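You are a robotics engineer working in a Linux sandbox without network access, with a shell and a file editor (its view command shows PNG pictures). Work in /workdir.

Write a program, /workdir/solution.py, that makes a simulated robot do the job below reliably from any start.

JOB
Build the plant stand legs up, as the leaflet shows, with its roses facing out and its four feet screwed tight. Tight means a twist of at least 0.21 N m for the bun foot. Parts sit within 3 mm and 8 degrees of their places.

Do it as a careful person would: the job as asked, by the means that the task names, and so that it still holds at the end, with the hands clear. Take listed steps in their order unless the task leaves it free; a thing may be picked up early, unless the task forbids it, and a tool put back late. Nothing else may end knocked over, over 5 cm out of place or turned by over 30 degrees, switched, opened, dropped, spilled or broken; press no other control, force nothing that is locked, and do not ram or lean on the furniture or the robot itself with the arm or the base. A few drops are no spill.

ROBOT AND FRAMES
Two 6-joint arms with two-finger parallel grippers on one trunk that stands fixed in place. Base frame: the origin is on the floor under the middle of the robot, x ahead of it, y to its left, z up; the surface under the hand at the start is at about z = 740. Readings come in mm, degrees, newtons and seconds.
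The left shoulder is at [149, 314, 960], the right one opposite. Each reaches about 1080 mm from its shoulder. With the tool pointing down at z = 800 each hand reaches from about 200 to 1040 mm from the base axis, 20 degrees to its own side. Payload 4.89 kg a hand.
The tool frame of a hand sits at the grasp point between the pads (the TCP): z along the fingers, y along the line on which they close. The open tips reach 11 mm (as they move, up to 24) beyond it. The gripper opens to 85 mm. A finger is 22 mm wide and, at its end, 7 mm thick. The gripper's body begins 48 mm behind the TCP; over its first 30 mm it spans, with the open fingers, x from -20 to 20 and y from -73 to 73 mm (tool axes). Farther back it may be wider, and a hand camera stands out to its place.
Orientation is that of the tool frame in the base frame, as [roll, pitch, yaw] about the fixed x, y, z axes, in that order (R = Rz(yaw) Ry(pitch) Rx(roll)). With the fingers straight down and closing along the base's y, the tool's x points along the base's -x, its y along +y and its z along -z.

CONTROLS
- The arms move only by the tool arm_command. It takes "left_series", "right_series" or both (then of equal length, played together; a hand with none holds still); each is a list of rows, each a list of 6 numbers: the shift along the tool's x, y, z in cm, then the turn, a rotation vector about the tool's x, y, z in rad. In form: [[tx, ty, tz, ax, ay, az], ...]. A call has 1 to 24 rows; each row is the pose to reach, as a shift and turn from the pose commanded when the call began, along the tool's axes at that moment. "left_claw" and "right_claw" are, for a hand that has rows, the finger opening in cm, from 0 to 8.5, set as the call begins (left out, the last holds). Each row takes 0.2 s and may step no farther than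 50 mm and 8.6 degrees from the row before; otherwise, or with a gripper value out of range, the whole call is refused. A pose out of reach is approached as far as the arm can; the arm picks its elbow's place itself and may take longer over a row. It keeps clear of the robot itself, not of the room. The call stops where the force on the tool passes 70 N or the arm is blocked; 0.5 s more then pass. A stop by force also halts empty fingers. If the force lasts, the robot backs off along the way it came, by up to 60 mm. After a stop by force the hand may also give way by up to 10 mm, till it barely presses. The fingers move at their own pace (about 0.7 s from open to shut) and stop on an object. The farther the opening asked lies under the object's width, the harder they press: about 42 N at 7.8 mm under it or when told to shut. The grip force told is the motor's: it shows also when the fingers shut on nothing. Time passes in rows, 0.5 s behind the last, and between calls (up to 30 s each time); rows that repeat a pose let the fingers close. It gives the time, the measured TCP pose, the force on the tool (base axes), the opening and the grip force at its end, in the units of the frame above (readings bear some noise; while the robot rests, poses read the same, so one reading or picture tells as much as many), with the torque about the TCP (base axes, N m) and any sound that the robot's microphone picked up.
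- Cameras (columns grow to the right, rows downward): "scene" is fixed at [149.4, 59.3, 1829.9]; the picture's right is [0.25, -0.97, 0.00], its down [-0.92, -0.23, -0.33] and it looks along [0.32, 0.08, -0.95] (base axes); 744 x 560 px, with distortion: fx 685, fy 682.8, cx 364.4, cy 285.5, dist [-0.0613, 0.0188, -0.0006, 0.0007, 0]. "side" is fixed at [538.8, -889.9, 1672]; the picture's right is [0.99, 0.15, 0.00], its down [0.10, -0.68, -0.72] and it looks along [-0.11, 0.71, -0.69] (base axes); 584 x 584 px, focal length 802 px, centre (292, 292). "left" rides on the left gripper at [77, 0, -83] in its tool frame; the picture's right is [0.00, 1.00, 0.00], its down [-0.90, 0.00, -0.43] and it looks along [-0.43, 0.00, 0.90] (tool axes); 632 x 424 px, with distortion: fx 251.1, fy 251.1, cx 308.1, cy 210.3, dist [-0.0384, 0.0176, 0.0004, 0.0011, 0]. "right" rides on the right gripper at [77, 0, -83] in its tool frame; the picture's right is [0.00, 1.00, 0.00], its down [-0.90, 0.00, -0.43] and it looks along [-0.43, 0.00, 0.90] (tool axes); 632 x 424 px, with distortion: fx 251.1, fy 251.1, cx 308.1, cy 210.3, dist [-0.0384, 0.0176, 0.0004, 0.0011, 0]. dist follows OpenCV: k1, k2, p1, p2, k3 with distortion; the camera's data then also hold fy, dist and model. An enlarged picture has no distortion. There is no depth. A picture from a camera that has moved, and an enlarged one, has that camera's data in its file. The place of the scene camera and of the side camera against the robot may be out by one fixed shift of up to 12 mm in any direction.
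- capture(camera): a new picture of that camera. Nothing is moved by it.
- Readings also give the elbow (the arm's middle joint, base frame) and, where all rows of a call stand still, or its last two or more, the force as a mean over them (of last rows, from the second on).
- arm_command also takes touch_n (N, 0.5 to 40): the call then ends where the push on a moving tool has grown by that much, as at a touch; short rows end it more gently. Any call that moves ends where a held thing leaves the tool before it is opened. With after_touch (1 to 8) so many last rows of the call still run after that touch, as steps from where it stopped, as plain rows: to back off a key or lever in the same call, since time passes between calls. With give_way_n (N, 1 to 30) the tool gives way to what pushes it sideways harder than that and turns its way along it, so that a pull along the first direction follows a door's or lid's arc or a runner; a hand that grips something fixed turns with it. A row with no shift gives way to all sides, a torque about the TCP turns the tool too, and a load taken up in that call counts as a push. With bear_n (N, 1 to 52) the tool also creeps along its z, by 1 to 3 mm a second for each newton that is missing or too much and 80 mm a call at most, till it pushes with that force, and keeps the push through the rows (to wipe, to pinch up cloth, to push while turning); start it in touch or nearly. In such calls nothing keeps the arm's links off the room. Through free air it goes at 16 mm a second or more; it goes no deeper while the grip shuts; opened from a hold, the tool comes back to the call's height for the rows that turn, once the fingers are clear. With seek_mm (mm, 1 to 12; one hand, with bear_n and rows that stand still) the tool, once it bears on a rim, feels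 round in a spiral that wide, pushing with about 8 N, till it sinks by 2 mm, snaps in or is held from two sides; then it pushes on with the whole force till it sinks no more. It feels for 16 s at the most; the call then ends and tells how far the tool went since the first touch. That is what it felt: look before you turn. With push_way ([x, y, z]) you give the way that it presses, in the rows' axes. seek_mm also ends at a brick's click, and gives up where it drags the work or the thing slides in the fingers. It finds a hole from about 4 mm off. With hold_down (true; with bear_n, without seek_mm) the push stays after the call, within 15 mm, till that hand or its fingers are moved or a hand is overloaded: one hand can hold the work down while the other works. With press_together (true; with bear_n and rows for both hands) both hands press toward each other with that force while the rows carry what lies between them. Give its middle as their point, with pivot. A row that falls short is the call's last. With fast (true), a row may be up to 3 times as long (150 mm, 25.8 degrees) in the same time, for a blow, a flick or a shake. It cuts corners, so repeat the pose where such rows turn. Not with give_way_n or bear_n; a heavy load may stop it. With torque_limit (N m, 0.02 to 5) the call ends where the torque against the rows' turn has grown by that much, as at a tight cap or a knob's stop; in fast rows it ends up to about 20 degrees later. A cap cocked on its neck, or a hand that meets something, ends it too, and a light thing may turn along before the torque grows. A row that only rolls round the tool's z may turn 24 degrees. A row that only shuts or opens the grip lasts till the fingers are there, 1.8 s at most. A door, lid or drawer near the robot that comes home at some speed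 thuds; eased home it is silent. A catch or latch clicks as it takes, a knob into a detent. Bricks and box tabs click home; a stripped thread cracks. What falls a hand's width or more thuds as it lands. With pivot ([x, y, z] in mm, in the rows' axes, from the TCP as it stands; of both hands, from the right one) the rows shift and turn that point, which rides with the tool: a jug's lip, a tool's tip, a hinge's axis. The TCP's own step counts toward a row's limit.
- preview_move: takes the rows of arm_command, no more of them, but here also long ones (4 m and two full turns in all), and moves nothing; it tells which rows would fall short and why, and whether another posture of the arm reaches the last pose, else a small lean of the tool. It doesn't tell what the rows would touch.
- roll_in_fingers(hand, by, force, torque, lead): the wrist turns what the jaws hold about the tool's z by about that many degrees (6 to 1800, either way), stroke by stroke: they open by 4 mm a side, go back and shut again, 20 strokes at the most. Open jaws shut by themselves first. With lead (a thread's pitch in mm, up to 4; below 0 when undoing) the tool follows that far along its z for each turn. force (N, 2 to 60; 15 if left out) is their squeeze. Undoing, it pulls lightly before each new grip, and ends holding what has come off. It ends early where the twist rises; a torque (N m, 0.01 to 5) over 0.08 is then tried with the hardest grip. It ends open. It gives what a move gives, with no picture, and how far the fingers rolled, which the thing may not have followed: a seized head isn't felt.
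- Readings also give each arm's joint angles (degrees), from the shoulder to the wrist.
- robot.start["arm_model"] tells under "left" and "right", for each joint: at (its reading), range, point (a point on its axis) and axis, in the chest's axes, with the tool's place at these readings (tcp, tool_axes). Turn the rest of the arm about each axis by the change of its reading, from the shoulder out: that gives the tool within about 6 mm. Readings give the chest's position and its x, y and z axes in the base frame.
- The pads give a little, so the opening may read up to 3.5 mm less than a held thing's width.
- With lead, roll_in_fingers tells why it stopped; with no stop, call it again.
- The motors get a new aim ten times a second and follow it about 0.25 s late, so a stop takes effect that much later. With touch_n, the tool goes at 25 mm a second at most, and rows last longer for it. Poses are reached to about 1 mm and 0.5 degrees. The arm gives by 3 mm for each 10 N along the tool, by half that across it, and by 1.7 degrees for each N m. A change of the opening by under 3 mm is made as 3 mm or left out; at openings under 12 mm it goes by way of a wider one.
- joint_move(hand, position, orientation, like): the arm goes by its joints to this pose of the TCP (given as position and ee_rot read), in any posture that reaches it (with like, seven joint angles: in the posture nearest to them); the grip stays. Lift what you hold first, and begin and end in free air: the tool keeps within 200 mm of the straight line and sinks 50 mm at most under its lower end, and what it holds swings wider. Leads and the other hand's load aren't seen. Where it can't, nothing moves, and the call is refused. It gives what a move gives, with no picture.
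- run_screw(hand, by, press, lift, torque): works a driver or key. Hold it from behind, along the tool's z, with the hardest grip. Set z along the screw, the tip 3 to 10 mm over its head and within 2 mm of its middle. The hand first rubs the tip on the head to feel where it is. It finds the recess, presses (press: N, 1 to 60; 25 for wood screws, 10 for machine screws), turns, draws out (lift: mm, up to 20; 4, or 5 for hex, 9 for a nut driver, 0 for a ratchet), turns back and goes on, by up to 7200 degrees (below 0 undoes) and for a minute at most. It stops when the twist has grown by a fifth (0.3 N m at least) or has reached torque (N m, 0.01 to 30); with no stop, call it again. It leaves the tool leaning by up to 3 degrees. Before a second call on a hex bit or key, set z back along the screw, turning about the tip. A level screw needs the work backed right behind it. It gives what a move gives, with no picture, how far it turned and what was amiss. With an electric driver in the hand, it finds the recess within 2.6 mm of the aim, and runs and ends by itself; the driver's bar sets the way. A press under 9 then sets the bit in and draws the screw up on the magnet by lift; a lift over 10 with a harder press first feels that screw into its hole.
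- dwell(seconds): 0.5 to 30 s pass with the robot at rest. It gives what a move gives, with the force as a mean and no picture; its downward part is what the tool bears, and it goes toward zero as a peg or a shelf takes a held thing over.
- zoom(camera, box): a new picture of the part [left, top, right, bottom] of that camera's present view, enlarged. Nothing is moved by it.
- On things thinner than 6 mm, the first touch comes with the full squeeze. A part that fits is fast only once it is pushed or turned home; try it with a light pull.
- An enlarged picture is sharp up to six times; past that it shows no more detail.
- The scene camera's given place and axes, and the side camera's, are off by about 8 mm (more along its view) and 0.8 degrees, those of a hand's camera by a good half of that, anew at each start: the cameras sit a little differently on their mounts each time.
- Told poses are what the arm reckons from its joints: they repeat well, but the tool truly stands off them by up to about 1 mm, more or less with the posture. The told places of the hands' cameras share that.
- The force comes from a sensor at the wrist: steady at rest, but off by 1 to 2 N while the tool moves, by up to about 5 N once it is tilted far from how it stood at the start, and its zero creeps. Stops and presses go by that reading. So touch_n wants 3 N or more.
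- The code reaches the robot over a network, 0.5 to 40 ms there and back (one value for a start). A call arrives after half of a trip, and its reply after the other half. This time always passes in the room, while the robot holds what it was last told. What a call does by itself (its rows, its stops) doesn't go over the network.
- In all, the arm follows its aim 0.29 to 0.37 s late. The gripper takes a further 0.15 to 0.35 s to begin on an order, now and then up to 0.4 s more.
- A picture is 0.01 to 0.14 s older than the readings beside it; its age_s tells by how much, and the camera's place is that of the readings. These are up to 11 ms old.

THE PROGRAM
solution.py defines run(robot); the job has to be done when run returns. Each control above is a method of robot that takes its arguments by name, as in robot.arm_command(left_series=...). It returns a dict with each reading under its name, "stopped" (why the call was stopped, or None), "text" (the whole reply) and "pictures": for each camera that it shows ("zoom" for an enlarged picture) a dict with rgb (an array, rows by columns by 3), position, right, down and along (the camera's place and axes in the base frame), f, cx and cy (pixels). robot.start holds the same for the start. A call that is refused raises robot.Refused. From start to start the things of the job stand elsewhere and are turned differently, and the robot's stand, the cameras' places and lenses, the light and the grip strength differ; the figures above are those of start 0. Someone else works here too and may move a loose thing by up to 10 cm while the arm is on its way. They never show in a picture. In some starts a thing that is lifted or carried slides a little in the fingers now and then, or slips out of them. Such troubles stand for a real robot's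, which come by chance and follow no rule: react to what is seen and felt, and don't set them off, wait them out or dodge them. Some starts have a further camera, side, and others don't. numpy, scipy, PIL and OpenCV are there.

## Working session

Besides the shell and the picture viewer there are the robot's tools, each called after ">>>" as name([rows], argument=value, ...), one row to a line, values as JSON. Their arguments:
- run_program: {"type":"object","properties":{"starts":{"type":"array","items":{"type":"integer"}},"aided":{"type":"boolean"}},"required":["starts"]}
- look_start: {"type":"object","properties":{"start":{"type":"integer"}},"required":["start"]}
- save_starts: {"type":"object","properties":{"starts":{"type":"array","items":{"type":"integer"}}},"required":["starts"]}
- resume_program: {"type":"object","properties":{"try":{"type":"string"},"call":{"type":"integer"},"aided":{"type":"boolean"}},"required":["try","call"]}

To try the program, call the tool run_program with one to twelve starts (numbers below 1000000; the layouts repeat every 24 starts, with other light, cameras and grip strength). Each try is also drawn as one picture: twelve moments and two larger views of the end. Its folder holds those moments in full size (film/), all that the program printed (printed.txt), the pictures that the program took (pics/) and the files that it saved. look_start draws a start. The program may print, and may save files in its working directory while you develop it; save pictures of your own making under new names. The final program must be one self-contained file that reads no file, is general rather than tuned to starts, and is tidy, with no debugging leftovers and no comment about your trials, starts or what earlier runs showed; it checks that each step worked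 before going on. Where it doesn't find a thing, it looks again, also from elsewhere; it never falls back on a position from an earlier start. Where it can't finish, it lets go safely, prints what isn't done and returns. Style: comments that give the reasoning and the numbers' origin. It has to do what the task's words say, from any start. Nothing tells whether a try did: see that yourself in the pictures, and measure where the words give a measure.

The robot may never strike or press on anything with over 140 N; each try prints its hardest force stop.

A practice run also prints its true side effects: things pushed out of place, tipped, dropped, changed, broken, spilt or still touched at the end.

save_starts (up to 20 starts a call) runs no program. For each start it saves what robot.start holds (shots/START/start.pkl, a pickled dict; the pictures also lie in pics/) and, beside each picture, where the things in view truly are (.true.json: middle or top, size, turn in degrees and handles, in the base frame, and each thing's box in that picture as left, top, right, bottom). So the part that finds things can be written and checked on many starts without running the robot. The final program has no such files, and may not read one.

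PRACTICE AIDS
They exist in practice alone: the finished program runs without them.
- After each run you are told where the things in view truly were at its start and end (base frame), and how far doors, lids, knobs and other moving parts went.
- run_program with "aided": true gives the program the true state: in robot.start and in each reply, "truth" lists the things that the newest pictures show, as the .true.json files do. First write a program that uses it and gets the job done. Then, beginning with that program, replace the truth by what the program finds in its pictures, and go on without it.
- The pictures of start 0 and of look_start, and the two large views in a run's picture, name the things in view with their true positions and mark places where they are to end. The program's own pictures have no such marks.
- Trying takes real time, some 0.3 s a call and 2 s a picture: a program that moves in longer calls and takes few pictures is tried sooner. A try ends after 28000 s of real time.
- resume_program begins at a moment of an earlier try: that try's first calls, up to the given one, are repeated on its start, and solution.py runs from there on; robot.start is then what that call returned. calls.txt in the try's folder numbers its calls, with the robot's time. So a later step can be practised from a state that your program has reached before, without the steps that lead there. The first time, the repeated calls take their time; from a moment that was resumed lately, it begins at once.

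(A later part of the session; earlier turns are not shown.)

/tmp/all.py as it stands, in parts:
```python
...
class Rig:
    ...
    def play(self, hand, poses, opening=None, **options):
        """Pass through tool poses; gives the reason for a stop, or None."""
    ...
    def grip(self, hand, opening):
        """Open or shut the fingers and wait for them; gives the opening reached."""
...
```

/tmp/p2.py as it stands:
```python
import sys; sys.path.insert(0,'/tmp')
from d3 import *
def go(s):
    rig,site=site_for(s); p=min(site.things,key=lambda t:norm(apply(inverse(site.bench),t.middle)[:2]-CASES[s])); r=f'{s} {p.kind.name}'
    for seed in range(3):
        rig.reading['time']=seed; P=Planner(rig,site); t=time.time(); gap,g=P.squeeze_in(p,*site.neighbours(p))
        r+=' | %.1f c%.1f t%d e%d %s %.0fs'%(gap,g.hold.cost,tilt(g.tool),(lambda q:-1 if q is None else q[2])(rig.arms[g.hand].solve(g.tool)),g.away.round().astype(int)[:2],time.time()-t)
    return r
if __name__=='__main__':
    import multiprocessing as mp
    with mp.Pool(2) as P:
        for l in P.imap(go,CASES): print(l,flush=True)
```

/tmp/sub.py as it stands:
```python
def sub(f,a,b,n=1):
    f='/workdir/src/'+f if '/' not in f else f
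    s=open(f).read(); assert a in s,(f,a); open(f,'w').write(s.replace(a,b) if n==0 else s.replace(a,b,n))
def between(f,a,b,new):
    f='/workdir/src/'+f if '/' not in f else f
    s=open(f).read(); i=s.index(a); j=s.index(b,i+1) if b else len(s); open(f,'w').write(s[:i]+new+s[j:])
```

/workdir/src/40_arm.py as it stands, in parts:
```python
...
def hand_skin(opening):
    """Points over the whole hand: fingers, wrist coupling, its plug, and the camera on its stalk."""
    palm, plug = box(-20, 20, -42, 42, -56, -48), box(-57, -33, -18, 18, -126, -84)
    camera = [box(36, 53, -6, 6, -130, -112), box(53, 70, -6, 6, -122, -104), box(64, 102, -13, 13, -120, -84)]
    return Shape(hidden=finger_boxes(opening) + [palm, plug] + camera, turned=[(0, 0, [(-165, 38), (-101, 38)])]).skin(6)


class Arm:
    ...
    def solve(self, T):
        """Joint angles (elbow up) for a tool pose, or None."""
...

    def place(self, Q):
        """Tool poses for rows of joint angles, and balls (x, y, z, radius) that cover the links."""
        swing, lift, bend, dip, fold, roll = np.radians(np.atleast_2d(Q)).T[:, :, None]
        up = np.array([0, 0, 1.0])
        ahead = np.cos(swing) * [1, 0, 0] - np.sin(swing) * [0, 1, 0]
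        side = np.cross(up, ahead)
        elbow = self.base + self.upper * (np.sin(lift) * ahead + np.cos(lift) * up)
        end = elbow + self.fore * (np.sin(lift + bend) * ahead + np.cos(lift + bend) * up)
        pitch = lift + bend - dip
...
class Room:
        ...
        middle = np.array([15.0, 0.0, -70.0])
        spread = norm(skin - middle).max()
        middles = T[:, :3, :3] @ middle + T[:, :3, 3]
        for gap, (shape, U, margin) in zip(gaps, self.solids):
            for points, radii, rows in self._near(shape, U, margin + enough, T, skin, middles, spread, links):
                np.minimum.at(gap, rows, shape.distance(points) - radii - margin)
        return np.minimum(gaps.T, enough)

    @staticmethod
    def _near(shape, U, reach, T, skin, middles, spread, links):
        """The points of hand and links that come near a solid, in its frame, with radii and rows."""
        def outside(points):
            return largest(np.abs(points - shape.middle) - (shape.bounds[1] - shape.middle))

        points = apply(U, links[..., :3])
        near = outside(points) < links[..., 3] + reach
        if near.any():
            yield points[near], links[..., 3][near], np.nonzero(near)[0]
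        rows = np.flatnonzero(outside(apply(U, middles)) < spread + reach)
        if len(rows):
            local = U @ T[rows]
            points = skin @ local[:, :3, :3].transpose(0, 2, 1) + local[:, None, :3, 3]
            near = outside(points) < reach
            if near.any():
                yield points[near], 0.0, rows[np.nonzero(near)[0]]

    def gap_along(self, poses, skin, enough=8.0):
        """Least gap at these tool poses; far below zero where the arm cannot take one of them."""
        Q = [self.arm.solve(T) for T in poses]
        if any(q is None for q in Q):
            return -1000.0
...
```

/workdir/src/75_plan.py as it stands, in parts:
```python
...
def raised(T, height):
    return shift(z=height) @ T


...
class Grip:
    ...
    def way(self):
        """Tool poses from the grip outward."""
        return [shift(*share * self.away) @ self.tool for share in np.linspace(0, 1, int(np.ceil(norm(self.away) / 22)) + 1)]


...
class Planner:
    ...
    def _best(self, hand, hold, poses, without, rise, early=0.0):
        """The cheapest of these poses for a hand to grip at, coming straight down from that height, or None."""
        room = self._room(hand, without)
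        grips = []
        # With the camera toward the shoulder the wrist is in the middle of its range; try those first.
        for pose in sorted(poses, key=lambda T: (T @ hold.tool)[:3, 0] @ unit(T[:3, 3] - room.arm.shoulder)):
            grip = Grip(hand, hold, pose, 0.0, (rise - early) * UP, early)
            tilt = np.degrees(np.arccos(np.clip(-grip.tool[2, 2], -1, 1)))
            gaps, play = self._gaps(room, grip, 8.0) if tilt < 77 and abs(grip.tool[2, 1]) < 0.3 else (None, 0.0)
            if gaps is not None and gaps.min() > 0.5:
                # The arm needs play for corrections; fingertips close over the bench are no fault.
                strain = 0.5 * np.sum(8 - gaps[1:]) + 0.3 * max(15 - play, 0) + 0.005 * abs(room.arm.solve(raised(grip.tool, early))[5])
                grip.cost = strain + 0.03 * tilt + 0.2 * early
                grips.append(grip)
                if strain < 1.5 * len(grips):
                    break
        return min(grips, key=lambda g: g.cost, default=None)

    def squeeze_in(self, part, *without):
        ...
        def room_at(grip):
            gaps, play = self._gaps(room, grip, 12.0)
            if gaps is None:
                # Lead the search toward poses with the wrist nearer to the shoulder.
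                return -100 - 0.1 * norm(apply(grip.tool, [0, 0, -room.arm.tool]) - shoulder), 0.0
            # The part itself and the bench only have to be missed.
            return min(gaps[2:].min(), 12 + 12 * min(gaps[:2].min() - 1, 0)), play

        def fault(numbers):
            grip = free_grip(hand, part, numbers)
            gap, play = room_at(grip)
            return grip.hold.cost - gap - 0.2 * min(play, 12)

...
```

```bash
cd /workdir; cat src/30_vision.py; cat dev/trace.py; cat /tmp/sub.py
```

```text
# ---------------------------------------------------------------- pictures and edge fitting

class View:
    """A picture with its camera. `mounts` holds each camera's measured offset from its told place."""

    def __init__(self, camera, picture, mounts):
        self.camera, self.mounts = camera, mounts
        self.rgb = cv2.GaussianBlur(picture["rgb"].astype(np.float32), (0, 0), 0.8)
        self.open = picture.get("open", np.ones(self.rgb.shape[:2], np.uint8))
        self.focal = np.array([picture["f"], picture.get("fy", picture["f"])])
        # Picture coordinates count from the first pixel's corner, array indices from its middle.
        self.centre = np.array([picture["cx"], picture["cy"]]) - 0.5
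        self.lens = picture.get("dist")
        self.told = shift(*picture["position"])
        axes = np.c_[picture["right"], picture["down"], picture["along"]]
        self.told[:3, :3] = Rotation.from_matrix(axes).as_matrix()
        self.slack = np.eye(4)

    @property
    def pose(self):
        return self.told @ self.mounts[self.camera] @ self.slack

    @property
    def eye(self):
        return self.pose[:3, 3]

    def project(self, points):
        q = apply(inverse(self.pose), points)
        xy = q[..., :2] / np.maximum(q[..., 2:], 1.0)
        if self.lens is not None:
            k1, k2, p1, p2, k3 = self.lens
            x, y = np.clip(xy[..., 0], -3, 3), np.clip(xy[..., 1], -3, 3)
            r = x * x + y * y
            gain = 1 + r * (k1 + r * (k2 + r * k3))
            xy = np.stack([x * gain + 2 * p1 * x * y + p2 * (r + 2 * x * x),
                           y * gain + p1 * (r + 2 * y * y) + 2 * p2 * x * y], -1)
        return xy * self.focal + self.centre

    def shows(self, points, border=3):
        uv = self.project(points)
        return np.all((uv >= border) & (uv < np.array(self.rgb.shape[1::-1]) - 1 - border), -1)

    def clear(self, points):
        """Which points are in the picture and not behind the robot."""
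        uv = np.clip(np.rint(self.project(points)), 0, np.array(self.open.shape[::-1]) - 1).astype(int)
        return self.shows(points) & (self.open[uv[..., 1], uv[..., 0]] > 0)

    def cover(self, points):
        """Mark the outline round these points as hidden by the robot."""
        points = points[apply(inverse(self.pose), points)[:, 2] > 10]
        if len(points) > 2:
            cv2.fillConvexPoly(self.open, cv2.convexHull(np.rint(self.project(points)).astype(np.int32)), 0)

    def cover_fingers(self, opening, margin):
        """For a hand's camera: mark its own fingers, and nothing else, as in the way."""
        self.open[:] = 1
        for b in finger_boxes(opening):
            self.cover(apply(self.tool, corners(b + [[-margin], [margin]])))

    def colours(self, points):
        """Colours at a two-dimensional array of points."""
        uv = self.project(points).astype(np.float32)
        return cv2.remap(self.rgb, uv[..., 0], uv[..., 1], cv2.INTER_LINEAR, borderMode=cv2.BORDER_REPLICATE)

    def pixel(self, points):
        """Size of a pixel at these points."""
        return apply(inverse(self.pose), points)[..., 2] / self.focal[0]


def in_sight(eye, points, solids):
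    """Which points no solid (shape, pose, margin) hides from the eye."""
    rays, depth = unit(eye - points), norm(eye - points)
    free = np.ones(len(points), bool)
    for shape, T, margin in solids:
        offset = apply(T, shape.middle) - points
        along = np.sum(offset * rays, 1)
        reach = shape.radius + max(margin, 0)
        near = free & (norm(offset - along[:, None] * rays) < reach) & (along > -reach)
        if not near.any():
            continue
        # March from where each ray enters the shape's bounding box, in strides that cannot skip a rod.
        U = inverse(T)
        p, d = apply(U, points[near]), rays[near] @ U[:3, :3].T
        grown = shape.bounds + max(margin, 0) * np.array([[-1], [1]])
        t = (grown[:, None] - p) / np.where(np.abs(d) < 1e-9, 1e-9, d)
        first, last = np.maximum(t.min(0).max(1), 0), np.minimum(t.max(0).min(1), depth[near] - 15)
        cut = last > first
        if cut.any():
            first, last = first[cut, None], last[cut, None]
            steps = first + (last - first) * np.linspace(0, 1, int((last - first).max() / 3) + 4)
            blocked = shape.distance(p[cut, None] + steps[..., None] * d[cut, None]).min(1) < margin
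            free[np.flatnonzero(near)[cut][blocked]] = False
    return free


class Edges:
    """The lines of a shape that a view should show, and the picture's contrast across each of them."""

    def __init__(self, view, shape, T, reach, others=()):
        points, tangents = shape.lines(apply(inverse(T), view.eye))
        points, tangents = apply(T, points), tangents @ T[:3, :3].T
        keep = view.clear(points)
        keep[keep] = in_sight(view.eye, points[keep], [(shape, T, -0.35), *others])
        across = np.cross(tangents, unit(view.eye - points))
        keep &= norm(across) > 0.25
        self.points, self.across, tangents = points[keep], unit(across[keep]), tangents[keep]
        self.pixel = view.pixel(self.points)
        if len(self.points) < 8:
            self.points, self.across, self.pixel = self.points[:0], self.across[:0], self.pixel[:0]
            self.offsets, self.contrast = np.linspace(-1, 1, 5), np.zeros((0, 5))
            return
        pixel = np.median(self.pixel)
        reach = max(reach, 3 * pixel)
        stride = max(pixel / 2, reach / 40)
        self.offsets = np.arange(-int(reach / stride) - 2, int(reach / stride) + 3) * stride
        # Contrast is taken over about two pixels, and averaged along the line against the grain.
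        gap = max(1, int(round(pixel / stride)))
        samples = self.points[:, None] + self.offsets[:, None] * self.across[:, None]
        slide = tangents[:, None] * min(1.5 * pixel, 0.7)
        colour = sum(view.colours(samples + k * slide) for k in (-1, 0, 1)) / 3
        self.contrast = np.zeros(samples.shape[:2])
        self.contrast[:, gap:-gap] = norm(colour[:, 2 * gap:] - colour[:, :-2 * gap]) / np.sqrt(3)

    def nearest(self, spread):
        """Offset of the likeliest edge at each point, and how clear it is (0 where there is none)."""
        c = self.contrast
        peak = np.zeros(c.shape, bool)
        # Under 5 grey levels a step is no more than the cameras' grain.
        peak[:, 1:-1] = (c[:, 1:-1] >= c[:, :-2]) & (c[:, 1:-1] > c[:, 2:]) & (c[:, 1:-1] > 5) & (c[:, :-2] * c[:, 2:] > 0)
        spread = np.maximum(spread, 1.2 * self.pixel)[:, None]
        merit = peak * np.sqrt(c) * np.exp(-0.5 * (self.offsets / spread) ** 2)
        rows, k = np.arange(len(c)), np.clip(merit.argmax(1), 1, c.shape[1] - 2)
        low, mid, high = c[rows, k - 1], c[rows, k], c[rows, k + 1]
        fine = np.clip((low - high) / np.minimum(2 * (low - 2 * mid + high), -1e-6), -0.5, 0.5)
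        offset = self.offsets[k] + fine * (self.offsets[1] - self.offsets[0])
        return offset, (merit[rows, k] > 0.02) * np.minimum(mid / 20, 1)

    def slopes(self, frame):
        """How far each edge moves across itself for a twist of the shape in that frame."""
        U = inverse(frame)
        across = self.across @ U[:3, :3].T
        return np.c_[across, np.cross(apply(U, self.points), across)]

    def equations(self, spread):
        """Offsets and their weights; edges far beyond the spread are taken for something else's."""
        offset, clear = self.nearest(spread)
        noise = np.hypot(0.12, 0.3 * self.pixel)
        return offset, clear / noise ** 2 / (1 + (offset / np.maximum(0.6 * spread, noise)) ** 2) ** 2

    def matches(self):
        """How well the picture shows each point's line where it should be, from 0 to 1."""
        offset, clear = self.nearest(0.4)
        return (np.abs(offset) < np.maximum(0.55, 0.8 * self.pixel)) * np.sqrt(clear)

    def support(self):
        return float(np.mean(self.matches())) if len(self.points) else 0.0

    def proof(self, frame, directions):
        """The support, with each point counted by how much it tells about these directions of a twist.

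        A long edge says nothing about a slide along it, and must not outvote the short ones across.
        """
        slopes = self.slopes(frame)[:, directions]
        leverage = np.sum(slopes @ np.linalg.inv(slopes.T @ slopes + 0.05 * np.eye(len(directions))) * slopes, 1)
        return float(self.matches() @ leverage) / max(leverage.sum(), 2)


def spreads(mm, degrees):
    return np.maximum(np.r_[mm, np.radians(degrees)], 1e-6)


def fit(views, shape, T, freedom, reach, others=(), frame=None):
    """Move a shape from pose T onto its edges in the views; gives the pose and its support.

    `freedom` says how far it may have shifted and turned, along the axes of `frame` (by default the
    base's axes at the shape's middle); `reach` is how far from T its edges are looked for.
    """
    frame = shift(*apply(T, shape.middle)) if frame is None else frame
    twist = np.zeros(6)

    def moved():
        return frame @ from_twist(twist) @ inverse(frame) @ T

    if reach > 2:
        twist = _best_jump([Edges(v, shape, T, 1.6 * reach, others) for v in views], frame, freedom, reach)
    for spread in [s for s in (4.0, 3.0, 2.2) if s < reach / 3] + [1.5, 1.0, 0.6, 0.4, 0.3]:
        normal, pull = np.diag(freedom ** -2), -twist / freedom ** 2
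        for view in views:
            edges = Edges(view, shape, moved(), 2.5 * spread, others)
            offset, weight = edges.equations(spread)
            slopes = edges.slopes(shift(*frame[:3, :3] @ twist[:3]) @ frame)
            # Neighbouring points err alike, so a view counts as some 30 separate readings.
            weight = weight * min(1, 30 / max(len(weight), 1))
            normal += slopes.T @ (slopes * weight[:, None])
            pull += slopes.T @ (offset * weight)
        twist = twist + np.linalg.solve(normal, pull)
    edges = [Edges(v, shape, moved(), 1.2, others) for v in views]
    count = sum(len(e.points) for e in edges)
    return moved(), sum(e.support() * len(e.points) for e in edges) / max(count, 20)


def _best_jump(edge_sets, frame, freedom, reach):
    """Try a grid of twists over the three freest directions; gives the one that meets most edges."""
    edge_sets = [e for e in edge_sets if len(e.points)]
    if not edge_sets:
        return np.zeros(6)
    slopes = [e.slopes(frame) for e in edge_sets]
    lever = np.maximum(np.percentile(np.abs(np.vstack(slopes)), 90, 0), 1e-3)
    span = np.minimum(2.5 * freedom * lever, reach)
    axes = [np.zeros(1)] * 6
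    for k in np.argsort(-span)[:3]:
        n = min(int(span[k] / 0.7), 8)
        axes[k] = np.linspace(-1, 1, 2 * n + 1) * (n > 0) * span[k] / lever[k]
    twists = np.stack(np.meshgrid(*axes, indexing="ij"), -1).reshape(-1, 6)
    merit = np.zeros(len(twists))
    for edges, slope in zip(edge_sets, slopes):
        stride = edges.offsets[1] - edges.offsets[0]
        strength = np.sqrt(np.clip(edges.contrast - 4, 0, 40)).astype(np.float32)
        width = 2 * int(max(0.35, reach / 20) / stride) + 1
        strength = cv2.dilate(strength, np.ones((1, width), np.uint8))
        rows = np.arange(0, len(slope), 1 + len(slope) // 250)
        at = np.rint((twists @ slope[rows].T - edges.offsets[0]) / stride).astype(int)
        merit += strength[rows, np.clip(at, 0, strength.shape[1] - 1)].mean(1) * len(slope)
    return twists[np.argmax(merit * (1 - 0.01 * np.sum((twists / freedom) ** 2, 1)))]


def adjust_mounts(views, things, mounts, doubts, table):
    """Refine the cameras' mounts, the things' places and the table's height together; gives that height.

    `things` are (shape, pose) lists that are changed in place; `doubts` maps each camera to be
    refined to how far off its mount may be.
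    """
    cameras = list(doubts)
    first_view = 6 * len(cameras)
    first_thing = first_view + 6 * len(views)
    # The arm stands off its told pose by up to 1 mm, which differs from view to view.
    view_doubts = [spreads([0.3] * 3, [0.03] * 3) if v.camera in HANDS else np.full(6, 1e-6) for v in views]
    doubt = np.concatenate([doubts[c] for c in cameras] + view_doubts + [[20, 20, 0.2]] * len(things) + [[1.0]])
    total = np.zeros(len(doubt))
    total[first_view:first_thing] = np.concatenate([to_twist(view.slack) for view in views])
    for spread in (2.0, 1.2, 0.7, 0.4, 0.3):
        normal, pull = np.diag(doubt ** -2), -total / doubt ** 2
        for (i, view), (j, (shape, T)) in itertools.product(enumerate(views), enumerate(things)):
            others = [(s, U, 0.5) for k, (s, U) in enumerate(things) if k != j]
            edges = Edges(view, shape, T, 2.5 * spread, others)
            offset, weight = edges.equations(spread)
            slopes = np.zeros((len(offset), len(doubt)))
            own = edges.slopes(shift(*T[:3, 3]))
            slopes[:, first_thing + 3 * j:first_thing + 3 * j + 3], slopes[:, -1] = own[:, [0, 1, 5]], own[:, 2]
            slopes[:, first_view + 6 * i:first_view + 6 * i + 6] = -edges.slopes(view.pose)
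            if view.camera in cameras:
                k = 6 * cameras.index(view.camera)
                slopes[:, k:k + 6] = -edges.slopes(view.pose)
            normal += slopes.T @ (slopes * weight[:, None]) / 5
            pull += slopes.T @ (offset * weight) / 5
        step = np.linalg.solve(normal, pull)
        total += step
        for k, camera in enumerate(cameras):
            mounts[camera] = mounts[camera] @ from_twist(step[6 * k:6 * k + 6])
        for i, view in enumerate(views):
            view.slack = view.slack @ from_twist(step[first_view + 6 * i:first_view + 6 * i + 6])
        for j, thing in enumerate(things):
            x, y, yaw = step[first_thing + 3 * j:first_thing + 3 * j + 3]
            at = thing[1][:3, 3]
            thing[1] = shift(*(at + [x, y, step[-1]])) @ turn("z", np.degrees(yaw)) @ shift(*-at) @ thing[1]
    return table + total[-1]

import time as _time, traceback as _tb
np.set_printoptions(suppress=True,precision=1,linewidth=200)
_t0=_time.time(); _N=[0]
_LOG=open('log.txt','w')
def print(*a,**k): import builtins; builtins.print(*a,file=_LOG,flush=True)
def _log(*a): print('%4.0f c%d'%(_time.time()-_t0,_N[0]),*a,flush=True)
_call=Rig.call
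def _c(self,control,**k):
    _N[0]+=1; r=_call(self,control,**k)
    if r.get('stopped') and 'as much as was asked' not in r['stopped']: _log('STOP',r['stopped'][:200])
    for l in r['text'].split('\n'):
        if 'sound' in l or 'heard' in l: _log('SOUND',l[:150])
    return r
Rig.call=_c
_quiet=[0,0]
_vi=View.__init__
def _v(self,camera,picture,mounts): _vi(self,camera,picture,mounts); self.raw=picture
View.__init__=_v
_look=Rig.look
def _l(self,*a,**k):
    _N[0]+=1; v=_look(self,*a,**k); v.n=_N[0]; return v
Rig.look=_l
_z=Rig.mosaic
def _zz(self,*a,**k):
    z=Rig._zoom
    def cnt(s,*a): _N[0]+=1; return z(s,*a)
    Rig._zoom=cnt
    try: v=_z(self,*a,**k)
    finally: Rig._zoom=z
    v.n=_N[0]; _keep(v,'mosaic'); return v
Rig.mosaic=_zz
def _keep(v,tag,**k):
    raw={a:b for a,b in v.raw.items() if a!='rgb'}; raw['open']=np.packbits(v.open)
    _pickle.dump(dict(jpg=cv2.imencode('.jpg',v.raw['rgb'],[cv2.IMWRITE_JPEG_QUALITY,97,cv2.IMWRITE_JPEG_SAMPLING_FACTOR,cv2.IMWRITE_JPEG_SAMPLING_FACTOR_444])[1],raw=raw,camera=v.camera,mounts=dict(v.mounts),tool=getattr(v,'tool',None),**k),open('v%04d_%s.pkl'%(getattr(v,'n',0),tag),'wb'))
def _dump(b,*then): _save((b,_N[0],then),'state%04d.pkl'%_N[0],b.rig.robot)
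def _wrap(cls,name,before=None,after=None):
    f=getattr(cls,name)
    def g(self,*a,**k):
        x=before(self,*a,**k) if before else None
        r=f(self,*a,**k)
        if after: after(self,x,r,*a,**k)
        return r
    setattr(cls,name,g)
_ti=Trouble.__init__
Trouble.__init__=lambda s,*a:(_ti(s,*a),_log('TROUBLE',*a))[0]
def _tw(T): t=to_twist(T); return np.r_[t[:3],np.degrees(t[3:])]
def _lean(h): return round(np.degrees(np.arctan2(-h.tool[2,0],-h.tool[2,2])))
_wrap(Crew,'calibrate',before=lambda s:_quiet.__setitem__(0,1),after=lambda s,x,r:_quiet.__setitem__(0,0) or _log('calibrated',*[_tw(m) for c,m in s.rig.mounts.items()],'stand',s.site.stand.pose[:3,3],round(heading(s.site.stand.pose[:3,0]),2)))
_wrap(Crew,'survey',after=lambda s,x,r,*a:_log('survey missing',{k.name:n for k,n in s.site.missing().items() if n},'clutter',len(s.site.clutter),*['%s%s'%(k.name.split()[-1][:3],[int(100*t.support) for t in s.site.loose(k)]) for k in (TOP,SHEET,PEGS,RACKS)+PARTS]))
_wrap(Builder,'advance',before=lambda s,*a:_dump(s))
_wrap(Builder,'recover',before=lambda s,*a:_dump(s,'recover'))
_wrap(Builder,'put_on',before=lambda s,*a:_dump(s,'put_on',*a))
_wrap(Builder,'pick',before=lambda s,p,g:_log('PICK',p.kind.name,p.middle.round(),g.hand,'lean',_lean(g.hold),'cost %.1f'%g.cost))
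_wrap(Builder,'set_down',before=lambda s,p,g:_log('set down at',g.pose[:3,3].round()))
_fit=fit
def _name(shape): return next((n for n,v in globals().items() if v is shape),'?')
def fit(views,shape,T,*a,**k):
    r=_fit(views,shape,T,*a,**k)
    if views[0].camera!='scene':
        name=_name(shape); F=shift(*apply(T,shape.middle))
        if not _quiet[0] and _quiet[-1]==0: _log('   fit',name,'%.2f'%r[1],_tw(inverse(F)@r[0]@inverse(T)@F))
        for v in views*(_quiet[-1]==0): _keep(v,name,T0=T,T=r[0],args=a[:2],others=[(_name(o[0]),o[1],o[2]) for o in (a[2] if len(a)>2 else k.get('others',()))],frame=a[3] if len(a)>3 else k.get('frame'))
    return r
_fh=find_held
def find_held(view,shape,T,others):
    _quiet[1]=1
    try: r=_fh(view,shape,T,others)
    finally: _quiet[1]=0
    pads=view.tool@shift(z=12); _log('   held %.2f'%r[0],_tw(inverse(pads)@r[1]@inverse(T)@pads)[[0,1,2,4]])
    _keep(view,_name(shape)+'.h',T0=T,T=r[1],others=[(_name(o[0]),o[1],o[2]) for o in others])
    return r
_run=run
def run(robot):
    try:
        if _RESUME:
            Site.refuted=[]
            import base64,zlib
            b,_N[0],then=_load(zlib.decompress(base64.b64decode(_RESUME)),robot)
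            if _HOOK: globals().update(b=b,then=then); exec(_HOOK,globals())
            else:
                if then: getattr(b,then[0])(*then[1:])
                b.build()
        else: _run(robot)
    except Exception: print(_tb.format_exc()[-1500:])
    _log('end cpu %.0f'%_time.process_time())
def sub(f,a,b,n=1):
    f='/workdir/src/'+f if '/' not in f else f
    s=open(f).read(); assert a in s,(f,a); open(f,'w').write(s.replace(a,b) if n==0 else s.replace(a,b,n))
def between(f,a,b,new):
    f='/workdir/src/'+f if '/' not in f else f
    s=open(f).read(); i=s.index(a); j=s.index(b,i+1) if b else len(s); open(f,'w').write(s[:i]+new+s[j:])
```

```bash
cd /workdir; cat src/65_survey.py
```

```text
# ---------------------------------------------------------------- finding things in a picture

class Kind:
    """A kind of thing: its shape and paint, how many there are, and the ways in which it can rest.

    A rest is (tilts, period): turns that give about the same outline, and after how many degrees
    about the vertical that outline repeats (0 for a round one). The first rest is the usual one.
    `least` is the share of its lines that a picture has to show for the thing to count as found.
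    """

    def __init__(self, name, shape, paint, count, rests, least=0.5):
        self.name, self.shape, self.paint, self.count, self.least = name, shape, paint, count, least
        self.skin = shape.skin(6)
        self.rests = [([self.resting(T) for T in tilts], period) for tilts, period in rests]

    def resting(self, tilt):
        """The pose, tilted so, that puts the middle over the origin and the lowest point at its height."""
        x, y, _ = apply(tilt, self.shape.middle * [0, 0, 1])
        return shift(-x, -y, -apply(tilt, self.shape.hull)[:, 2].min()) @ tilt


class Thing:
    def __init__(self, kind, pose, support=1.0):
        self.kind, self.shape, self.pose, self.support = kind, kind.shape, pose, support
        # Once the thing is built in: where it belongs and where it was seen, in the stand's frame.
        self.seat = self.place = None

    @property
    def middle(self):
        return apply(self.pose, self.shape.middle)

    def solid(self, margin):
        return EASEL if self.kind is SHEET else self.shape, self.pose, margin


def spun(tilts, *angles):
    return [turn("z", a) @ T for T in tilts for a in angles]


LEVEL, FLIPPED = np.eye(4), turn("x", 180)
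RAIL_FLIP = shift(z=RAIL_HEIGHT) @ FLIPPED
TOP = Kind("top", STAND, "top", 1, [([LEVEL], 90)])
PEGS = Kind("peg board", PEG_BOARD, "wood", 1, [([LEVEL], 90)], 0.3)
RACKS = Kind("rack", RACK, "wood", 1, [([LEVEL], 180)], 0.25)
SHEET = Kind("leaflet", LEAFLET, "white", 1, [([turn("z", -90) @ turn("x", LEAFLET_SLOPE)], 360)])
BLOCKS = Kind("corner block", BLOCK, "white", 4,
              [([LEVEL], 90), (spun([turn("x", 90), turn("x", -90)], 0, 180), 180)], 0.6)
APRONS = Kind("apron", APRON, "white", 4, [([LEVEL], 180), ([turn("x", -90), turn("x", 90)], 180)])
# A leg lies on its beads, its narrow end 3 degrees down.
LEGS = Kind("leg", LEG, "white", 4, [([LEVEL], 0), (spun([turn("y", 92.5)], 0, 180), 180), ([FLIPPED], 0)], 0.48)
RAILS = Kind("cross rail", RAIL, "green", 2, [([LEVEL], 180), (spun([turn("x", 90)], 0, 180), 180)])
FEET = Kind("bun foot", FOOT, "white", 4, [([LEVEL], 0), ([FLIPPED], 0), ([turn("y", 90)], 360)], 0.66)
PARTS = (BLOCKS, APRONS, LEGS, RAILS, FEET)


class TopView:
    """A picture laid out flat on the bench and sorted by paint: +1 is that paint, -1 is not, 0 is not known."""

    CELL, ORIGIN = 1.5, np.array([-30.0, -KIT_WIDTH])

    def __init__(self, view, bench):
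        self.view, self.bench = view, bench
        cells = grid(np.arange(-30, BENCH_DEPTH + 30, self.CELL), np.arange(-KIT_WIDTH, 30, self.CELL))
        points = apply(bench, cells)
        self.seen = view.clear(points) & (view.pixel(points) < 2.3) & (BENCH.distance(cells - [0, 0, 15]) < -3)
        tone = tones(view.colours(points))
        shade, warmth, green = np.moveaxis(tone - self._top_tone(tone), -1, 0)
        # Measured against the bench: white paint is about 0.15 warmer, the top's pine 0.37, the holders' wood 0.54.
        wood, painted = ramp(warmth, 0.32, 0.45), ramp(green, 0.07, 0.13)
        bright = ramp(shade + 1.5 * np.clip(warmth, 0, 0.2), 0.15, 0.45)
        # A white face in the shade is no brighter than the bench, but tinted otherwise.
        shaded = 0.55 * ramp(np.hypot(warmth, 2 * green), 0.04, 0.09)
        paints = {"white": np.maximum(bright * (1 - painted), shaded) * (1 - wood), "green": painted * (1 - wood),
                  "wood": wood, "top": bright * (1 - painted) * ramp(-warmth, -0.56, -0.48)}
        self.paints = {name: np.float32((2 * share - 1) * self.seen) for name, share in paints.items()}
        self.paints["wood"][paints["white"] > 0.5] = 0
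        # Shadows darken the bench but hardly tint it.
        self.strange = self.seen & ((shade > 0.3) | (shade < -0.9) | (np.hypot(warmth / 2, green) > 0.1))

    def _top_tone(self, tone):
        """The tone that the bare bench has round each cell, followed from its shaded parts into the lamp's light."""
        coarse, seen = tone[::4, ::4], self.seen[::4, ::4]
        if not seen.any():
            return tone
        local = usual = np.median(coarse[seen & (coarse[..., 0] <= np.percentile(coarse[seen][:, 0], 30))], 0)
        for darker, brighter in [(-1, 0.3)] + [(-0.35, 0.2)] * 6:
            off = coarse - local
            bare = seen & (norm(off[..., 1:]) < 0.07) & (off[..., 0] > darker) & (off[..., 0] < brighter)
            layers = np.float32(np.dstack([coarse, bare]) * bare[..., None])
            sums = cv2.GaussianBlur(layers, (0, 0), 4) + 0.03 * cv2.GaussianBlur(layers, (0, 0), 15)
            local = (sums[..., :3] + 1e-5 * usual) / (sums[..., 3:] + 1e-5)
        return cv2.resize(local, tone.shape[1::-1])

    def cell(self, points):
        """Row and column at which points show."""
        eye, points = apply(inverse(self.bench), self.view.eye), apply(inverse(self.bench), points)
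        flat = eye[:2] + (points[..., :2] - eye[:2]) * eye[2] / np.maximum(eye[2] - points[..., 2:], 20)
        return (flat - self.ORIGIN) / self.CELL

    def frame(self, cell):
        """A frame on the bench at a row and column."""
        return self.bench @ shift(*(self.ORIGIN + self.CELL * np.array(cell)))

    def draw(self, mask, shape, T, corner=(0, 0)):
        for piece in shape.pieces:
            outline = np.rint(16 * (self.cell(apply(T, piece)) - corner)[:, ::-1]).astype(np.int32)
            cv2.fillConvexPoly(mask, cv2.convexHull(outline), 1, shift=4)
        return mask

    def blank(self, thing):
        """What a known thing covers says nothing about others."""
        mask = self.draw(np.zeros(self.seen.shape, np.uint8), thing.shape, thing.pose)
        mask = cv2.dilate(mask, np.ones((3, 3), np.uint8)) > 0
        for name, paint in self.paints.items():
            # White parts stand on the wooden holders.
            if thing.kind.paint != "wood" or name == "wood":
                paint[mask] = 0
        self.strange &= cv2.dilate(np.uint8(mask), np.ones((7, 7), np.uint8)) == 0

    def patches(self, paint, least):
        """Bounds (rows, columns) of the patches of a paint that cover at least that area."""
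        mask = cv2.morphologyEx(np.uint8(self.paints[paint] > 0.2), cv2.MORPH_OPEN, np.ones((3, 3), np.uint8))
        # Aprons cut the rack into pieces.
        bridge = 33 if paint == "wood" else 3
        stats = cv2.connectedComponentsWithStats(cv2.dilate(mask, np.ones((bridge, bridge), np.uint8)))[2][1:]
        return [np.array([[y, x], [y + h, x + w]]) for x, y, w, h, area in stats if area * self.CELL ** 2 >= least]

    def match(self, kind, tilt, yaws, bounds):
        """The pose at which a thing's outline best covers its paint within bounds, and a merit up to 1."""
        middle, best = bounds.mean(0), (-1.0, None)
        for yaw in yaws:
            T = self.frame(middle) @ turn("z", yaw) @ tilt
            cells = self.cell(apply(T, kind.shape.hull))
            corner = np.floor(cells.min(0)) - 3
            inside = self.draw(np.zeros(np.int32(cells.max(0) - corner) + 5, np.uint8), kind.shape, T, corner)
            rim = cv2.dilate(inside, np.ones((5, 5), np.uint8)) - inside
            # The outline may slide till its middle is at the bounds' edge; a rim of other colours counts for it.
            size = np.array(inside.shape)
            low, high = bounds[0] - size // 2, bounds[1] + size // 2 + 1
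            window = cv2.getRectSubPix(self.paints[kind.paint], tuple((high - low)[::-1].tolist()),
                                       tuple(((low + high - 1) / 2)[::-1].tolist()))
            template = np.float32(0.7 * inside / inside.sum() - 0.3 * rim / rim.sum())
            _, merit, _, at = cv2.minMaxLoc(cv2.matchTemplate(window, template, cv2.TM_CCORR))
            if merit > best[0]:
                best = merit, self.frame(middle + low + at[::-1] - corner) @ turn("z", yaw)
        return best


def yaws_for(kind, period):
    """Yaws so close that the ends of the thing are never more than 3 mm off."""
    return np.linspace(0, period, int(np.radians(period) * kind.shape.radius / 6) + 1, endpoint=False)


def lying_freedom(mm, degrees):
    """A thing on a level surface can shift along it and turn about the vertical."""
    return spreads([mm, mm, 0.2], [0.1, 0.1, degrees])


def find_things(top, kinds, known, wanted, tumbled=False, refuted=()):
    """Explain the picture's patches, the likeliest first; adds to `known` and gives what it found.

    `wanted` maps each kind to how many are missing. With `tumbled`, rests other than the usual count too.
    `refuted` are things that a closer look has not borne out.
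    """
    found, tried, proposals = [], [], {}
    while True:
        offers = []
        for kind in (k for k in kinds if wanted[k] > sum(t.kind is k for t in found)):
            size = np.sort(np.ptp(kind.shape.bounds, axis=0))
            for bounds in top.patches(kind.paint, 0.3 * size[0] * size[1]):
                if norm(np.ptp(bounds, axis=0)) * top.CELL < 0.45 * size[1 + (size[2] > 100)]:
                    continue
                for n, (tilts, period) in enumerate(kind.rests if tumbled else kind.rests[:1 + (kind is LEGS)]):
                    key = (kind, n, bounds.tobytes())
                    if key not in proposals:
                        proposals[key] = top.match(kind, tilts[0], yaws_for(kind, period), bounds)
                    if proposals[key][0] > 0.25 and key not in tried:
                        offers.append((proposals[key][0], key, tilts, proposals[key][1]))
        if not offers:
            return found
        _, key, tilts, frame = max(offers, key=lambda offer: offer[0])
        # Several kinds may cover the same spot about equally well; their edges decide.
        rivals = [o for o in offers if norm(o[3][:2, 3] - frame[:2, 3]) < 40 and o[0] > proposals[key][0] - 0.15]
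        tried += [o[1] for o in rivals]
        thing = max((confirm(top.view, key[0], frame, tilts, known) for _, key, tilts, frame in rivals), key=lambda t: t.support)
        least = thing.kind.least + 0.25 * any(t.kind is thing.kind and norm(t.middle - thing.middle) < 12 for t in refuted)
        if thing.support > least and not any(overlap(thing, other) for other in known):
            found.append(thing)
            known.append(thing)
            top.blank(thing)
            tried = [k for k in tried if k not in [o[1] for o in rivals] or k[0] is thing.kind]


def overlap(a, b):
    shape, T, _ = b.solid(0.0)
    return shape.distance(apply(inverse(T) @ a.pose, a.shape.middle + 0.5 * (a.shape.hull - a.shape.middle))).min() < -3.5


def confirm(view, kind, frame, tilts, known):
    """The best edge fit of a thing whose outline shows at this frame on the bench."""
    for base in known:
        if base.kind in (TOP, PEGS, RACKS) and kind in PARTS:
            # What would cut into a board stands on it, and so is nearer to the camera than it seemed.
            board, skin = base.shape.boxes[0], apply(inverse(base.pose) @ frame @ tilts[0], kind.skin)
            if np.any(np.all((skin[:, :2] > board[0, :2] + 4) & (skin[:, :2] < board[1, :2] - 4), 1) & (skin[:, 2] < board[1, 2])):
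                ray = view.eye - frame[:3, 3]
                frame = shift(*ray * board[1, 2] / ray[2]) @ frame
                break
    others = screens(known, frame[:3, 3])
    return max((examine(view, kind, frame @ tilt, lying_freedom(4, 6), 5, others) for tilt in tilts), key=lambda t: t.support)


def examine(view, kind, T, freedom, reach, others):
    """Fit a loose thing to its edges, and again if it then proves to be turned the other way round."""
    T, support = fit([view], kind.shape, T, freedom, reach, others)
    turned = right_way_round(view, kind, T, others)
    if apart(T, turned)[1] > 1:
        T, support = fit([view], kind.shape, turned, freedom, 2.5, others)
    return Thing(kind, T, support)


def refit_held(views, shape, T, others, mm, degrees, reach):
    """Fit a part that sits between the pads, where it can only slide and turn; gives the proof and the pose."""
    pads = views[0].tool @ shift(z=12)
    T = fit(views, shape, T, spreads([mm, 0.6, mm], [0.4, degrees, 0.4]), reach, others, pads)[0]
    return Edges(views[0], shape, T, 1.2, others).proof(pads, [0, 2, 4]), T


def find_held(view, shape, T, others):
    """Look for a part in the fingers at pose T and wherever it may have slid or tipped to."""
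    def merit(proof, U):
        # The best of fifty starts gains a little by chance alone, and one camera tells depth poorly.
        return proof - 0.04 - 0.004 * sum(apart(inverse(T) @ pads, inverse(U) @ pads))

    pads = view.tool @ shift(z=12)
    proof, _ = refit_held([view], shape, T, others, 1.0, 1.0, 2.5)
    if proof > 0.9:
        return proof, T
    starts = [shift(z=-drop) @ pads @ turn("y", tip) @ inverse(pads) @ T for drop in range(-8, 29, 4) for tip in (-14, -7, 0, 7, 14)]
    moved = max((refit_held([view], shape, U, others, 2.0, 4.0, 3.5) for U in starts), key=lambda found: merit(*found))
    return moved if merit(*moved) > proof else (proof, T)


def screens(things, point, *without):
    """The solids that may hide what stands at a point."""
    return [t.solid(0.5) for t in things if t not in without and norm(t.middle - point) < t.shape.radius + 300]


def right_way_round(view, kind, T, others):
    """A part's outline hardly tells where its slots, its rose or its notch are; look at those alone."""
    if kind is BLOCKS and T[2, 2] > 0.7:
        return max((T @ turn("z", a) for a in (0, 90, 180, 270)), key=lambda U: Edges(view, SLOT_RIMS, U, 1.2, others).support())
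    if kind is APRONS:
        poses = [T, T @ turn("z", 180)]
        return poses[np.argmax([rose_sign(view, U, others) for U in poses])]
    if kind is RAILS and abs(T[2, 2]) > 0.7:
        upright = T if T[2, 2] > 0 else T @ RAIL_FLIP
        notched = shows_notch(view, upright, others)
        return T if notched is None else upright if notched else upright @ RAIL_FLIP
    return T


def rose_sign(view, T, others):
    """Above 0 where the rose's place shows pink, below 0 where it is in plain sight and doesn't."""
    points = apply(T, np.array(list(itertools.product(range(-6, 7, 2), (-7, -8, -9), range(14, 26, 2)))))
    seen = view.clear(points) & in_sight(view.eye, points, [(APRON_BODY, T, 0.0), *others])
    if seen.sum() < 12:
        return 0.0
    # The rose is 0.25 less green than the white paint round it.
    paint = np.median(tones(view.colours(apply(T, grid(np.arange(-48, 49, 4.0), np.array([-3.0, 3.0]), APRON_HEIGHT))))[..., 2])
    pink = paint - np.percentile(tones(view.colours(points[None, seen]))[0, :, 2], 15)
    return (pink - 0.08) * seen.mean()


def shows_notch(view, T, others):
    """Whether a rail's upper face has steps across it near its middle; None where that is hidden."""
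    x = np.arange(-45, 45.1, 0.5)
    points = apply(T, grid(x, np.arange(-4, 5.0), RAIL_HEIGHT))
    middle = (np.abs(x) > 6) & (np.abs(x) < 15)
    seen = view.clear(points[:, 4]) & in_sight(view.eye, points[:, 4], others)
    if not seen[middle].all():
        return None
    shade = tones(view.colours(points))[..., 0].mean(1)
    steps = np.abs(np.roll(shade, 2) - np.roll(shade, -2))
    return steps[middle].max() > 0.04 + 2 * np.median(steps[seen])


def find_top(view, bench):
    """The stand's top; a camera that isn't calibrated yet shows it a little too high, low or tilted."""
    top = TopView(view, bench)
    area = np.int32((np.array([[80, -KIT_WIDTH + 100], [BACK_ROW - 40, -100]]) - top.ORIGIN) / top.CELL)
    T = top.match(TOP, LEVEL, yaws_for(TOP, 90), area)[1]
    for reach in (8, 3):
        T, support = fit([view], STAND, T, spreads([8, 8, 10], [0.8, 0.8, 4]), reach)
    ray = view.eye - T[:3, 3]
    return Thing(TOP, shift(*T[:3, 3] + ray * (bench[2, 3] - T[2, 3]) / ray[2]) @ turn("z", heading(T[:3, 0])), support)


def find_leaflet(top):
    """The sheet's lower edge: bench in front, white behind it, over the sheet's width."""
    strip = Kind("strip", Shape(hidden=[box(0, 12, -210, 210, 0, 0.1)]), "white", 1, [])
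    bounds = np.int32((np.array([[BACK_ROW - 40, -800], [BACK_ROW + 90, -210]]) - top.ORIGIN) / top.CELL)
    _, frame = top.match(strip, LEVEL, np.arange(-10, 11), bounds)
    T = frame @ turn("z", -90) @ turn("x", LEAFLET_SLOPE)
    # Wipe out the printed lines, which would pass for the sheet's edges.
    plain = copy.copy(top.view)
    plain.rgb = cv2.morphologyEx(plain.rgb, cv2.MORPH_CLOSE, np.ones((9, 9), np.uint8))
    for reach in (14, 5):
        T, support = fit([plain], LEAFLET, T, lying_freedom(10, 1.5), reach)
    return Thing(SHEET, T, support)


def find_clutter(top):
    """Boxes round whatever else stands on the bench."""
    mask = cv2.morphologyEx(np.uint8(top.strange), cv2.MORPH_OPEN, np.ones((7, 7), np.uint8))
    boxes = []
    for x, y, w, h, area in cv2.connectedComponentsWithStats(mask)[2][1:]:
        (u0, v0), (u1, v1) = top.ORIGIN + top.CELL * np.array([[y, x], [y + h, x + w]])
        # One view doesn't tell heights: large things in the back row count as leaflets, the rest as jars.
        if area * top.CELL ** 2 > 300:
            boxes.append(box(u0, u1, v0, v1, 0, 265 if u1 > BACK_ROW + 60 and area * top.CELL ** 2 > 4000 else 65))
    return [(Shape(hidden=[b]), top.bench, 3.0) for b in boxes]
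```

```bash
cd /workdir; cat > /tmp/e.py <<'EOF'
import sys; sys.path.insert(0,'/tmp')
from sub import *
between('75_plan.py','    @staticmethod\n    def _gaps','    def _best','''    @staticmethod
    def _gaps(room, grip, enough):
        """The open hand's gap to each obstacle on the way to a grip, and the joint angles there; None if out of reach."""
        Q = []
        for T in grip.way():
            Q.append(room.arm.solve(raised(T, grip.early)))
            if Q[-1] is None:
                return None, None
        Q, skin = np.array(Q), hand_skin(grip.hold.opening)
        gaps = room.gaps(Q[:1], skin, enough)[0]
        if gaps.min() > -5 and len(Q) > 1:
            gaps = np.minimum(gaps, room.gaps(Q[1:], skin, enough).min(0))
        return gaps, Q

''')
sub('75_plan.py','''            gaps, play = self._gaps(room, grip, 8.0) if tilt < 77 and abs(grip.tool[2, 1]) < 0.3 else (None, 0.0)
            if gaps is not None and gaps.min() > 0.5:
                # The arm needs play for corrections; fingertips close over the bench are no fault.
                strain = 0.5 * np.sum(8 - gaps[1:]) + 0.3 * max(15 - play, 0) + 0.005 * abs(room.arm.solve(raised(grip.tool, early))[5])
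''','''            gaps, Q = self._gaps(room, grip, 8.0) if tilt < 77 and abs(grip.tool[2, 1]) < 0.3 else (None, None)
            if gaps is not None and gaps.min() > 0.5:
                gaps = np.minimum(gaps, room.gaps(Q[:1], hand_skin(hold.width), 8.0)[0])
            if gaps is not None and gaps.min() > 0.5:
                # The arm needs play for corrections; fingertips close over the bench are no fault.
                strain = 0.5 * np.sum(8 - gaps[1:]) + 0.3 * max(15 - room.arm.play(Q), 0) + 0.005 * abs(Q[0, 5])
''')
sub('75_plan.py','''            gaps, play = self._gaps(room, grip, 12.0)
            if gaps is None:''','''            gaps, Q = self._gaps(room, grip, 12.0)
            if gaps is None:''')
sub('75_plan.py','''            # The part itself and the bench only have to be missed.
            return min(gaps[2:].min(), 12 + 12 * min(gaps[:2].min() - 1, 0)), play
''','''            # The part itself and the bench only have to be missed, also as the tips swing forward in shutting.
            return min(gaps[2:].min(), 12 + 12 * min(gaps[:2].min() - 2, 0)), room.arm.play(Q)
''')
sub('40_arm.py','''    def place(self, Q):''','''    def play(self, Q):
        """How far the joints are from their limits, at the least."""
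        return np.minimum(Q - self.limits[:, 0], self.limits[:, 1] - Q).min()

    def place(self, Q):''')
EOF
python3 /tmp/e.py; cat dev/lib.py | head -60; OMP_NUM_THREADS=1 timeout 550 python3 /tmp/p2.py
```

```text
import glob,os,sys,pickle,time,json
def source(upto='99'):
    return ''.join(open(f).read() for f in sorted(glob.glob('/workdir/src/*.py')) if os.path.basename(f)[:2]<=upto)
exec(compile(source(),'all','exec'))
open('/tmp/all.py','w').write(source())
from PIL import Image, ImageDraw
def overlay(view,items,scale=1,others=()):
    im=Image.fromarray(np.clip(view.rgb,0,255).astype(np.uint8)); im=im.resize((int(im.width*scale),int(im.height*scale)),Image.BICUBIC); d=ImageDraw.Draw(im)
    for shape,T in items:
        e=Edges(view,shape,T,1.2,others); off,cl=e.nearest(0.4)
        ok=(np.abs(off)<np.maximum(.55,.8*e.pixel))&(cl>0)
        for (u,v),o in zip((view.project(e.points)+.5)*scale,ok): d.ellipse([u-1,v-1,u+.5,v+.5],fill=(0,200,0) if o else (255,0,0))
    return im
def mont(ims,cols,path='/workdir/pics/m.png',labels=None):
    w=max(i.width for i in ims); h=max(i.height for i in ims)
    M=Image.new('RGB',(w*cols,h*((len(ims)+cols-1)//cols)))
    for k,i in enumerate(ims):
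        if labels: ImageDraw.Draw(i).text((3,3),str(labels[k]),fill=(255,0,0))
        M.paste(i,((k%cols)*w,(k//cols)*h))
    M.save(path)
def plane(view,T,ra,rb,s,grid=10,ax=(0,1)):
    A,B=np.meshgrid(np.arange(ra[0],ra[1],1/s)+.5/s,np.arange(rb[0],rb[1],1/s)+.5/s); X=np.zeros(A.shape+(3,)); X[...,ax[0]]=A; X[...,ax[1]]=B
    im=Image.fromarray(np.clip(view.colours(apply(T,X)),0,255).astype(np.uint8)); d=ImageDraw.Draw(im,'RGBA')
    for x in np.arange(np.ceil(ra[0]/grid)*grid,ra[1],grid):
        d.line([((x-ra[0])*s,0),((x-ra[0])*s,im.height)],fill=(255,0,0,70)); d.text(((x-ra[0])*s+1,1),'%g'%x,fill=(255,0,0))
    for y in np.arange(np.ceil(rb[0]/grid)*grid,rb[1],grid):
        d.line([(0,(y-rb[0])*s),(im.width,(y-rb[0])*s)],fill=(255,0,0,70)); d.text((1,(y-rb[0])*s+1),'%g'%y,fill=(255,0,0))
    return im
np.set_printoptions(suppress=True,precision=2,linewidth=160)
from scipy.spatial import cKDTree
def dimfit(groups,make,P,free,poses,mounts,cams=(),spreadseq=(1.0,.7,.5,.4,.3,.3,.3),zfree=.3,others=(),tilt=1e-6):
    """groups: list of (views sharing one slack, [pose index...]); make(**P)->Shape"""
    P=dict(P); nv=len(groups); cams=list(cams)
    iD=0; iC=len(free); iV=iC+6*len(cams); iT=iV+6*nv; N=iT+6*len(poses)
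    doubt=np.r_[[2.]*len(free),np.tile(spreads([5]*3,[1]*3),len(cams)),np.tile(spreads([.2]*3,[.03]*3),nv),np.tile(spreads([20,20,zfree],[tilt,tilt,20]),len(poses))]
    total=np.zeros(N)
    for sp in spreadseq:
        S=make(**P); Sd=[make(**{**P,k:P[k]+.01}) for k in free]
        H=np.diag(doubt**-2); g=-total/doubt**2; res=[]
        for gi,(vs,idx) in enumerate(groups):
            for v in vs:
                for j in idx:
                    T=poses[j]; e=Edges(v,S,T,2.5*sp,others)
                    if not len(e.points): continue
                    o,w=e.equations(sp); J=np.zeros((len(o),N)); eye=apply(inverse(T),v.eye)
                    for k,s in enumerate(Sd):
                        q=apply(T,s.lines(eye)[0]); d,i=cKDTree(q).query(e.points); J[:,k]=np.where(d<.05,np.sum((q[i]-e.points)*e.across,1)/.01,0)
                    J[:,iV+6*gi:iV+6*gi+6]=-e.slopes(v.pose)
                    if v.camera in cams: k=iC+6*cams.index(v.camera); J[:,k:k+6]=-e.slopes(v.pose)
                    J[:,iT+6*j:iT+6*j+6]=e.slopes(shift(*T[:3,3]))
                    H+=J.T@(J*w[:,None]); g+=J.T@(o*w); res+=list(o[w>1])
        st=np.linalg.solve(H,g); total+=st
        for k,n in enumerate(free): P[n]+=st[k]
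        for k,c in enumerate(cams): mounts[c]=mounts[c]@from_twist(st[iC+6*k:iC+6*k+6])
        for gi,(vs,idx) in enumerate(groups):
            for v in vs: v.slack=v.slack@from_twist(st[iV+6*gi:iV+6*gi+6])
        for j in range(len(poses)):
            F=shift(*poses[j][:3,3]); poses[j]=F@from_twist(st[iT+6*j:iT+6*j+6])@inverse(F)@poses[j]
    sd=np.sqrt(np.diag(np.linalg.inv(H)))
    print({k:'%.2f+-%.2f'%(P[k],sd[i]) for i,k in enumerate(free)},'rms %.3f'%np.std(res),len(res))
0 bun foot | 12.0 c0.6 t-6 e114 [0 0] 9s | 12.0 c0.6 t6 e114 [0 0] 9s | 12.0 c0.6 t6 e114 [0 0] 10s
7 leg | 12.0 c0.7 t-37 e12 [-45   0] 5s | 12.0 c0.8 t-37 e12 [-45   0] 4s | 12.0 c0.6 t-37 e11 [-45   0] 5s
9 corner block | -24.6 c1.1 t48 e10 [-45   0] 4s | -24.3 c1.3 t-47 e10 [-45   0] 5s | -24.5 c1.3 t-47 e10 [-45   0] 4s
10 bun foot | -25.5 c1.2 t-49 e11 [0 0] 6s | -25.1 c1.3 t-48 e10 [0 0] 5s | -24.4 c2.4 t-45 e11 [0 0] 7s
11 bun foot | 11.8 c4.2 t41 e70 [-32 -32] 9s | 11.8 c4.2 t41 e70 [-32 -32] 9s | 11.8 c4.2 t41 e70 [-32 -32] 9s
13 bun foot | 10.5 c3.3 t34 e11 [0 0] 3s | -7.0 c2.0 t-26 e11 [-45   0] 5s | 12.0 c3.3 t34 e10 [0 0] 5s
14 bun foot | 12.0 c0.4 t2 e23 [0 0] 8s | 12.0 c0.4 t-2 e22 [0 0] 8s | 12.0 c0.4 t-3 e23 [0 0] 9s
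15 corner block | 1.5 c1.1 t-9 e41 [0 0] 8s | 1.5 c1.1 t-9 e41 [0 0] 9s | 0.5 c0.5 t8 e41 [0 0] 11s
17 corner block | 12.0 c0.4 t29 e44 [  0 -45] 11s | 12.0 c0.4 t29 e44 [  0 -45] 10s | 12.0 c0.4 t29 e45 [  0 -45] 11s
23 bun foot | 2.2 c0.8 t7 e50 [0 0] 11s | 2.0 c0.5 t7 e50 [0 0] 10s | 2.0 c0.6 t7 e50 [0 0] 11s
```

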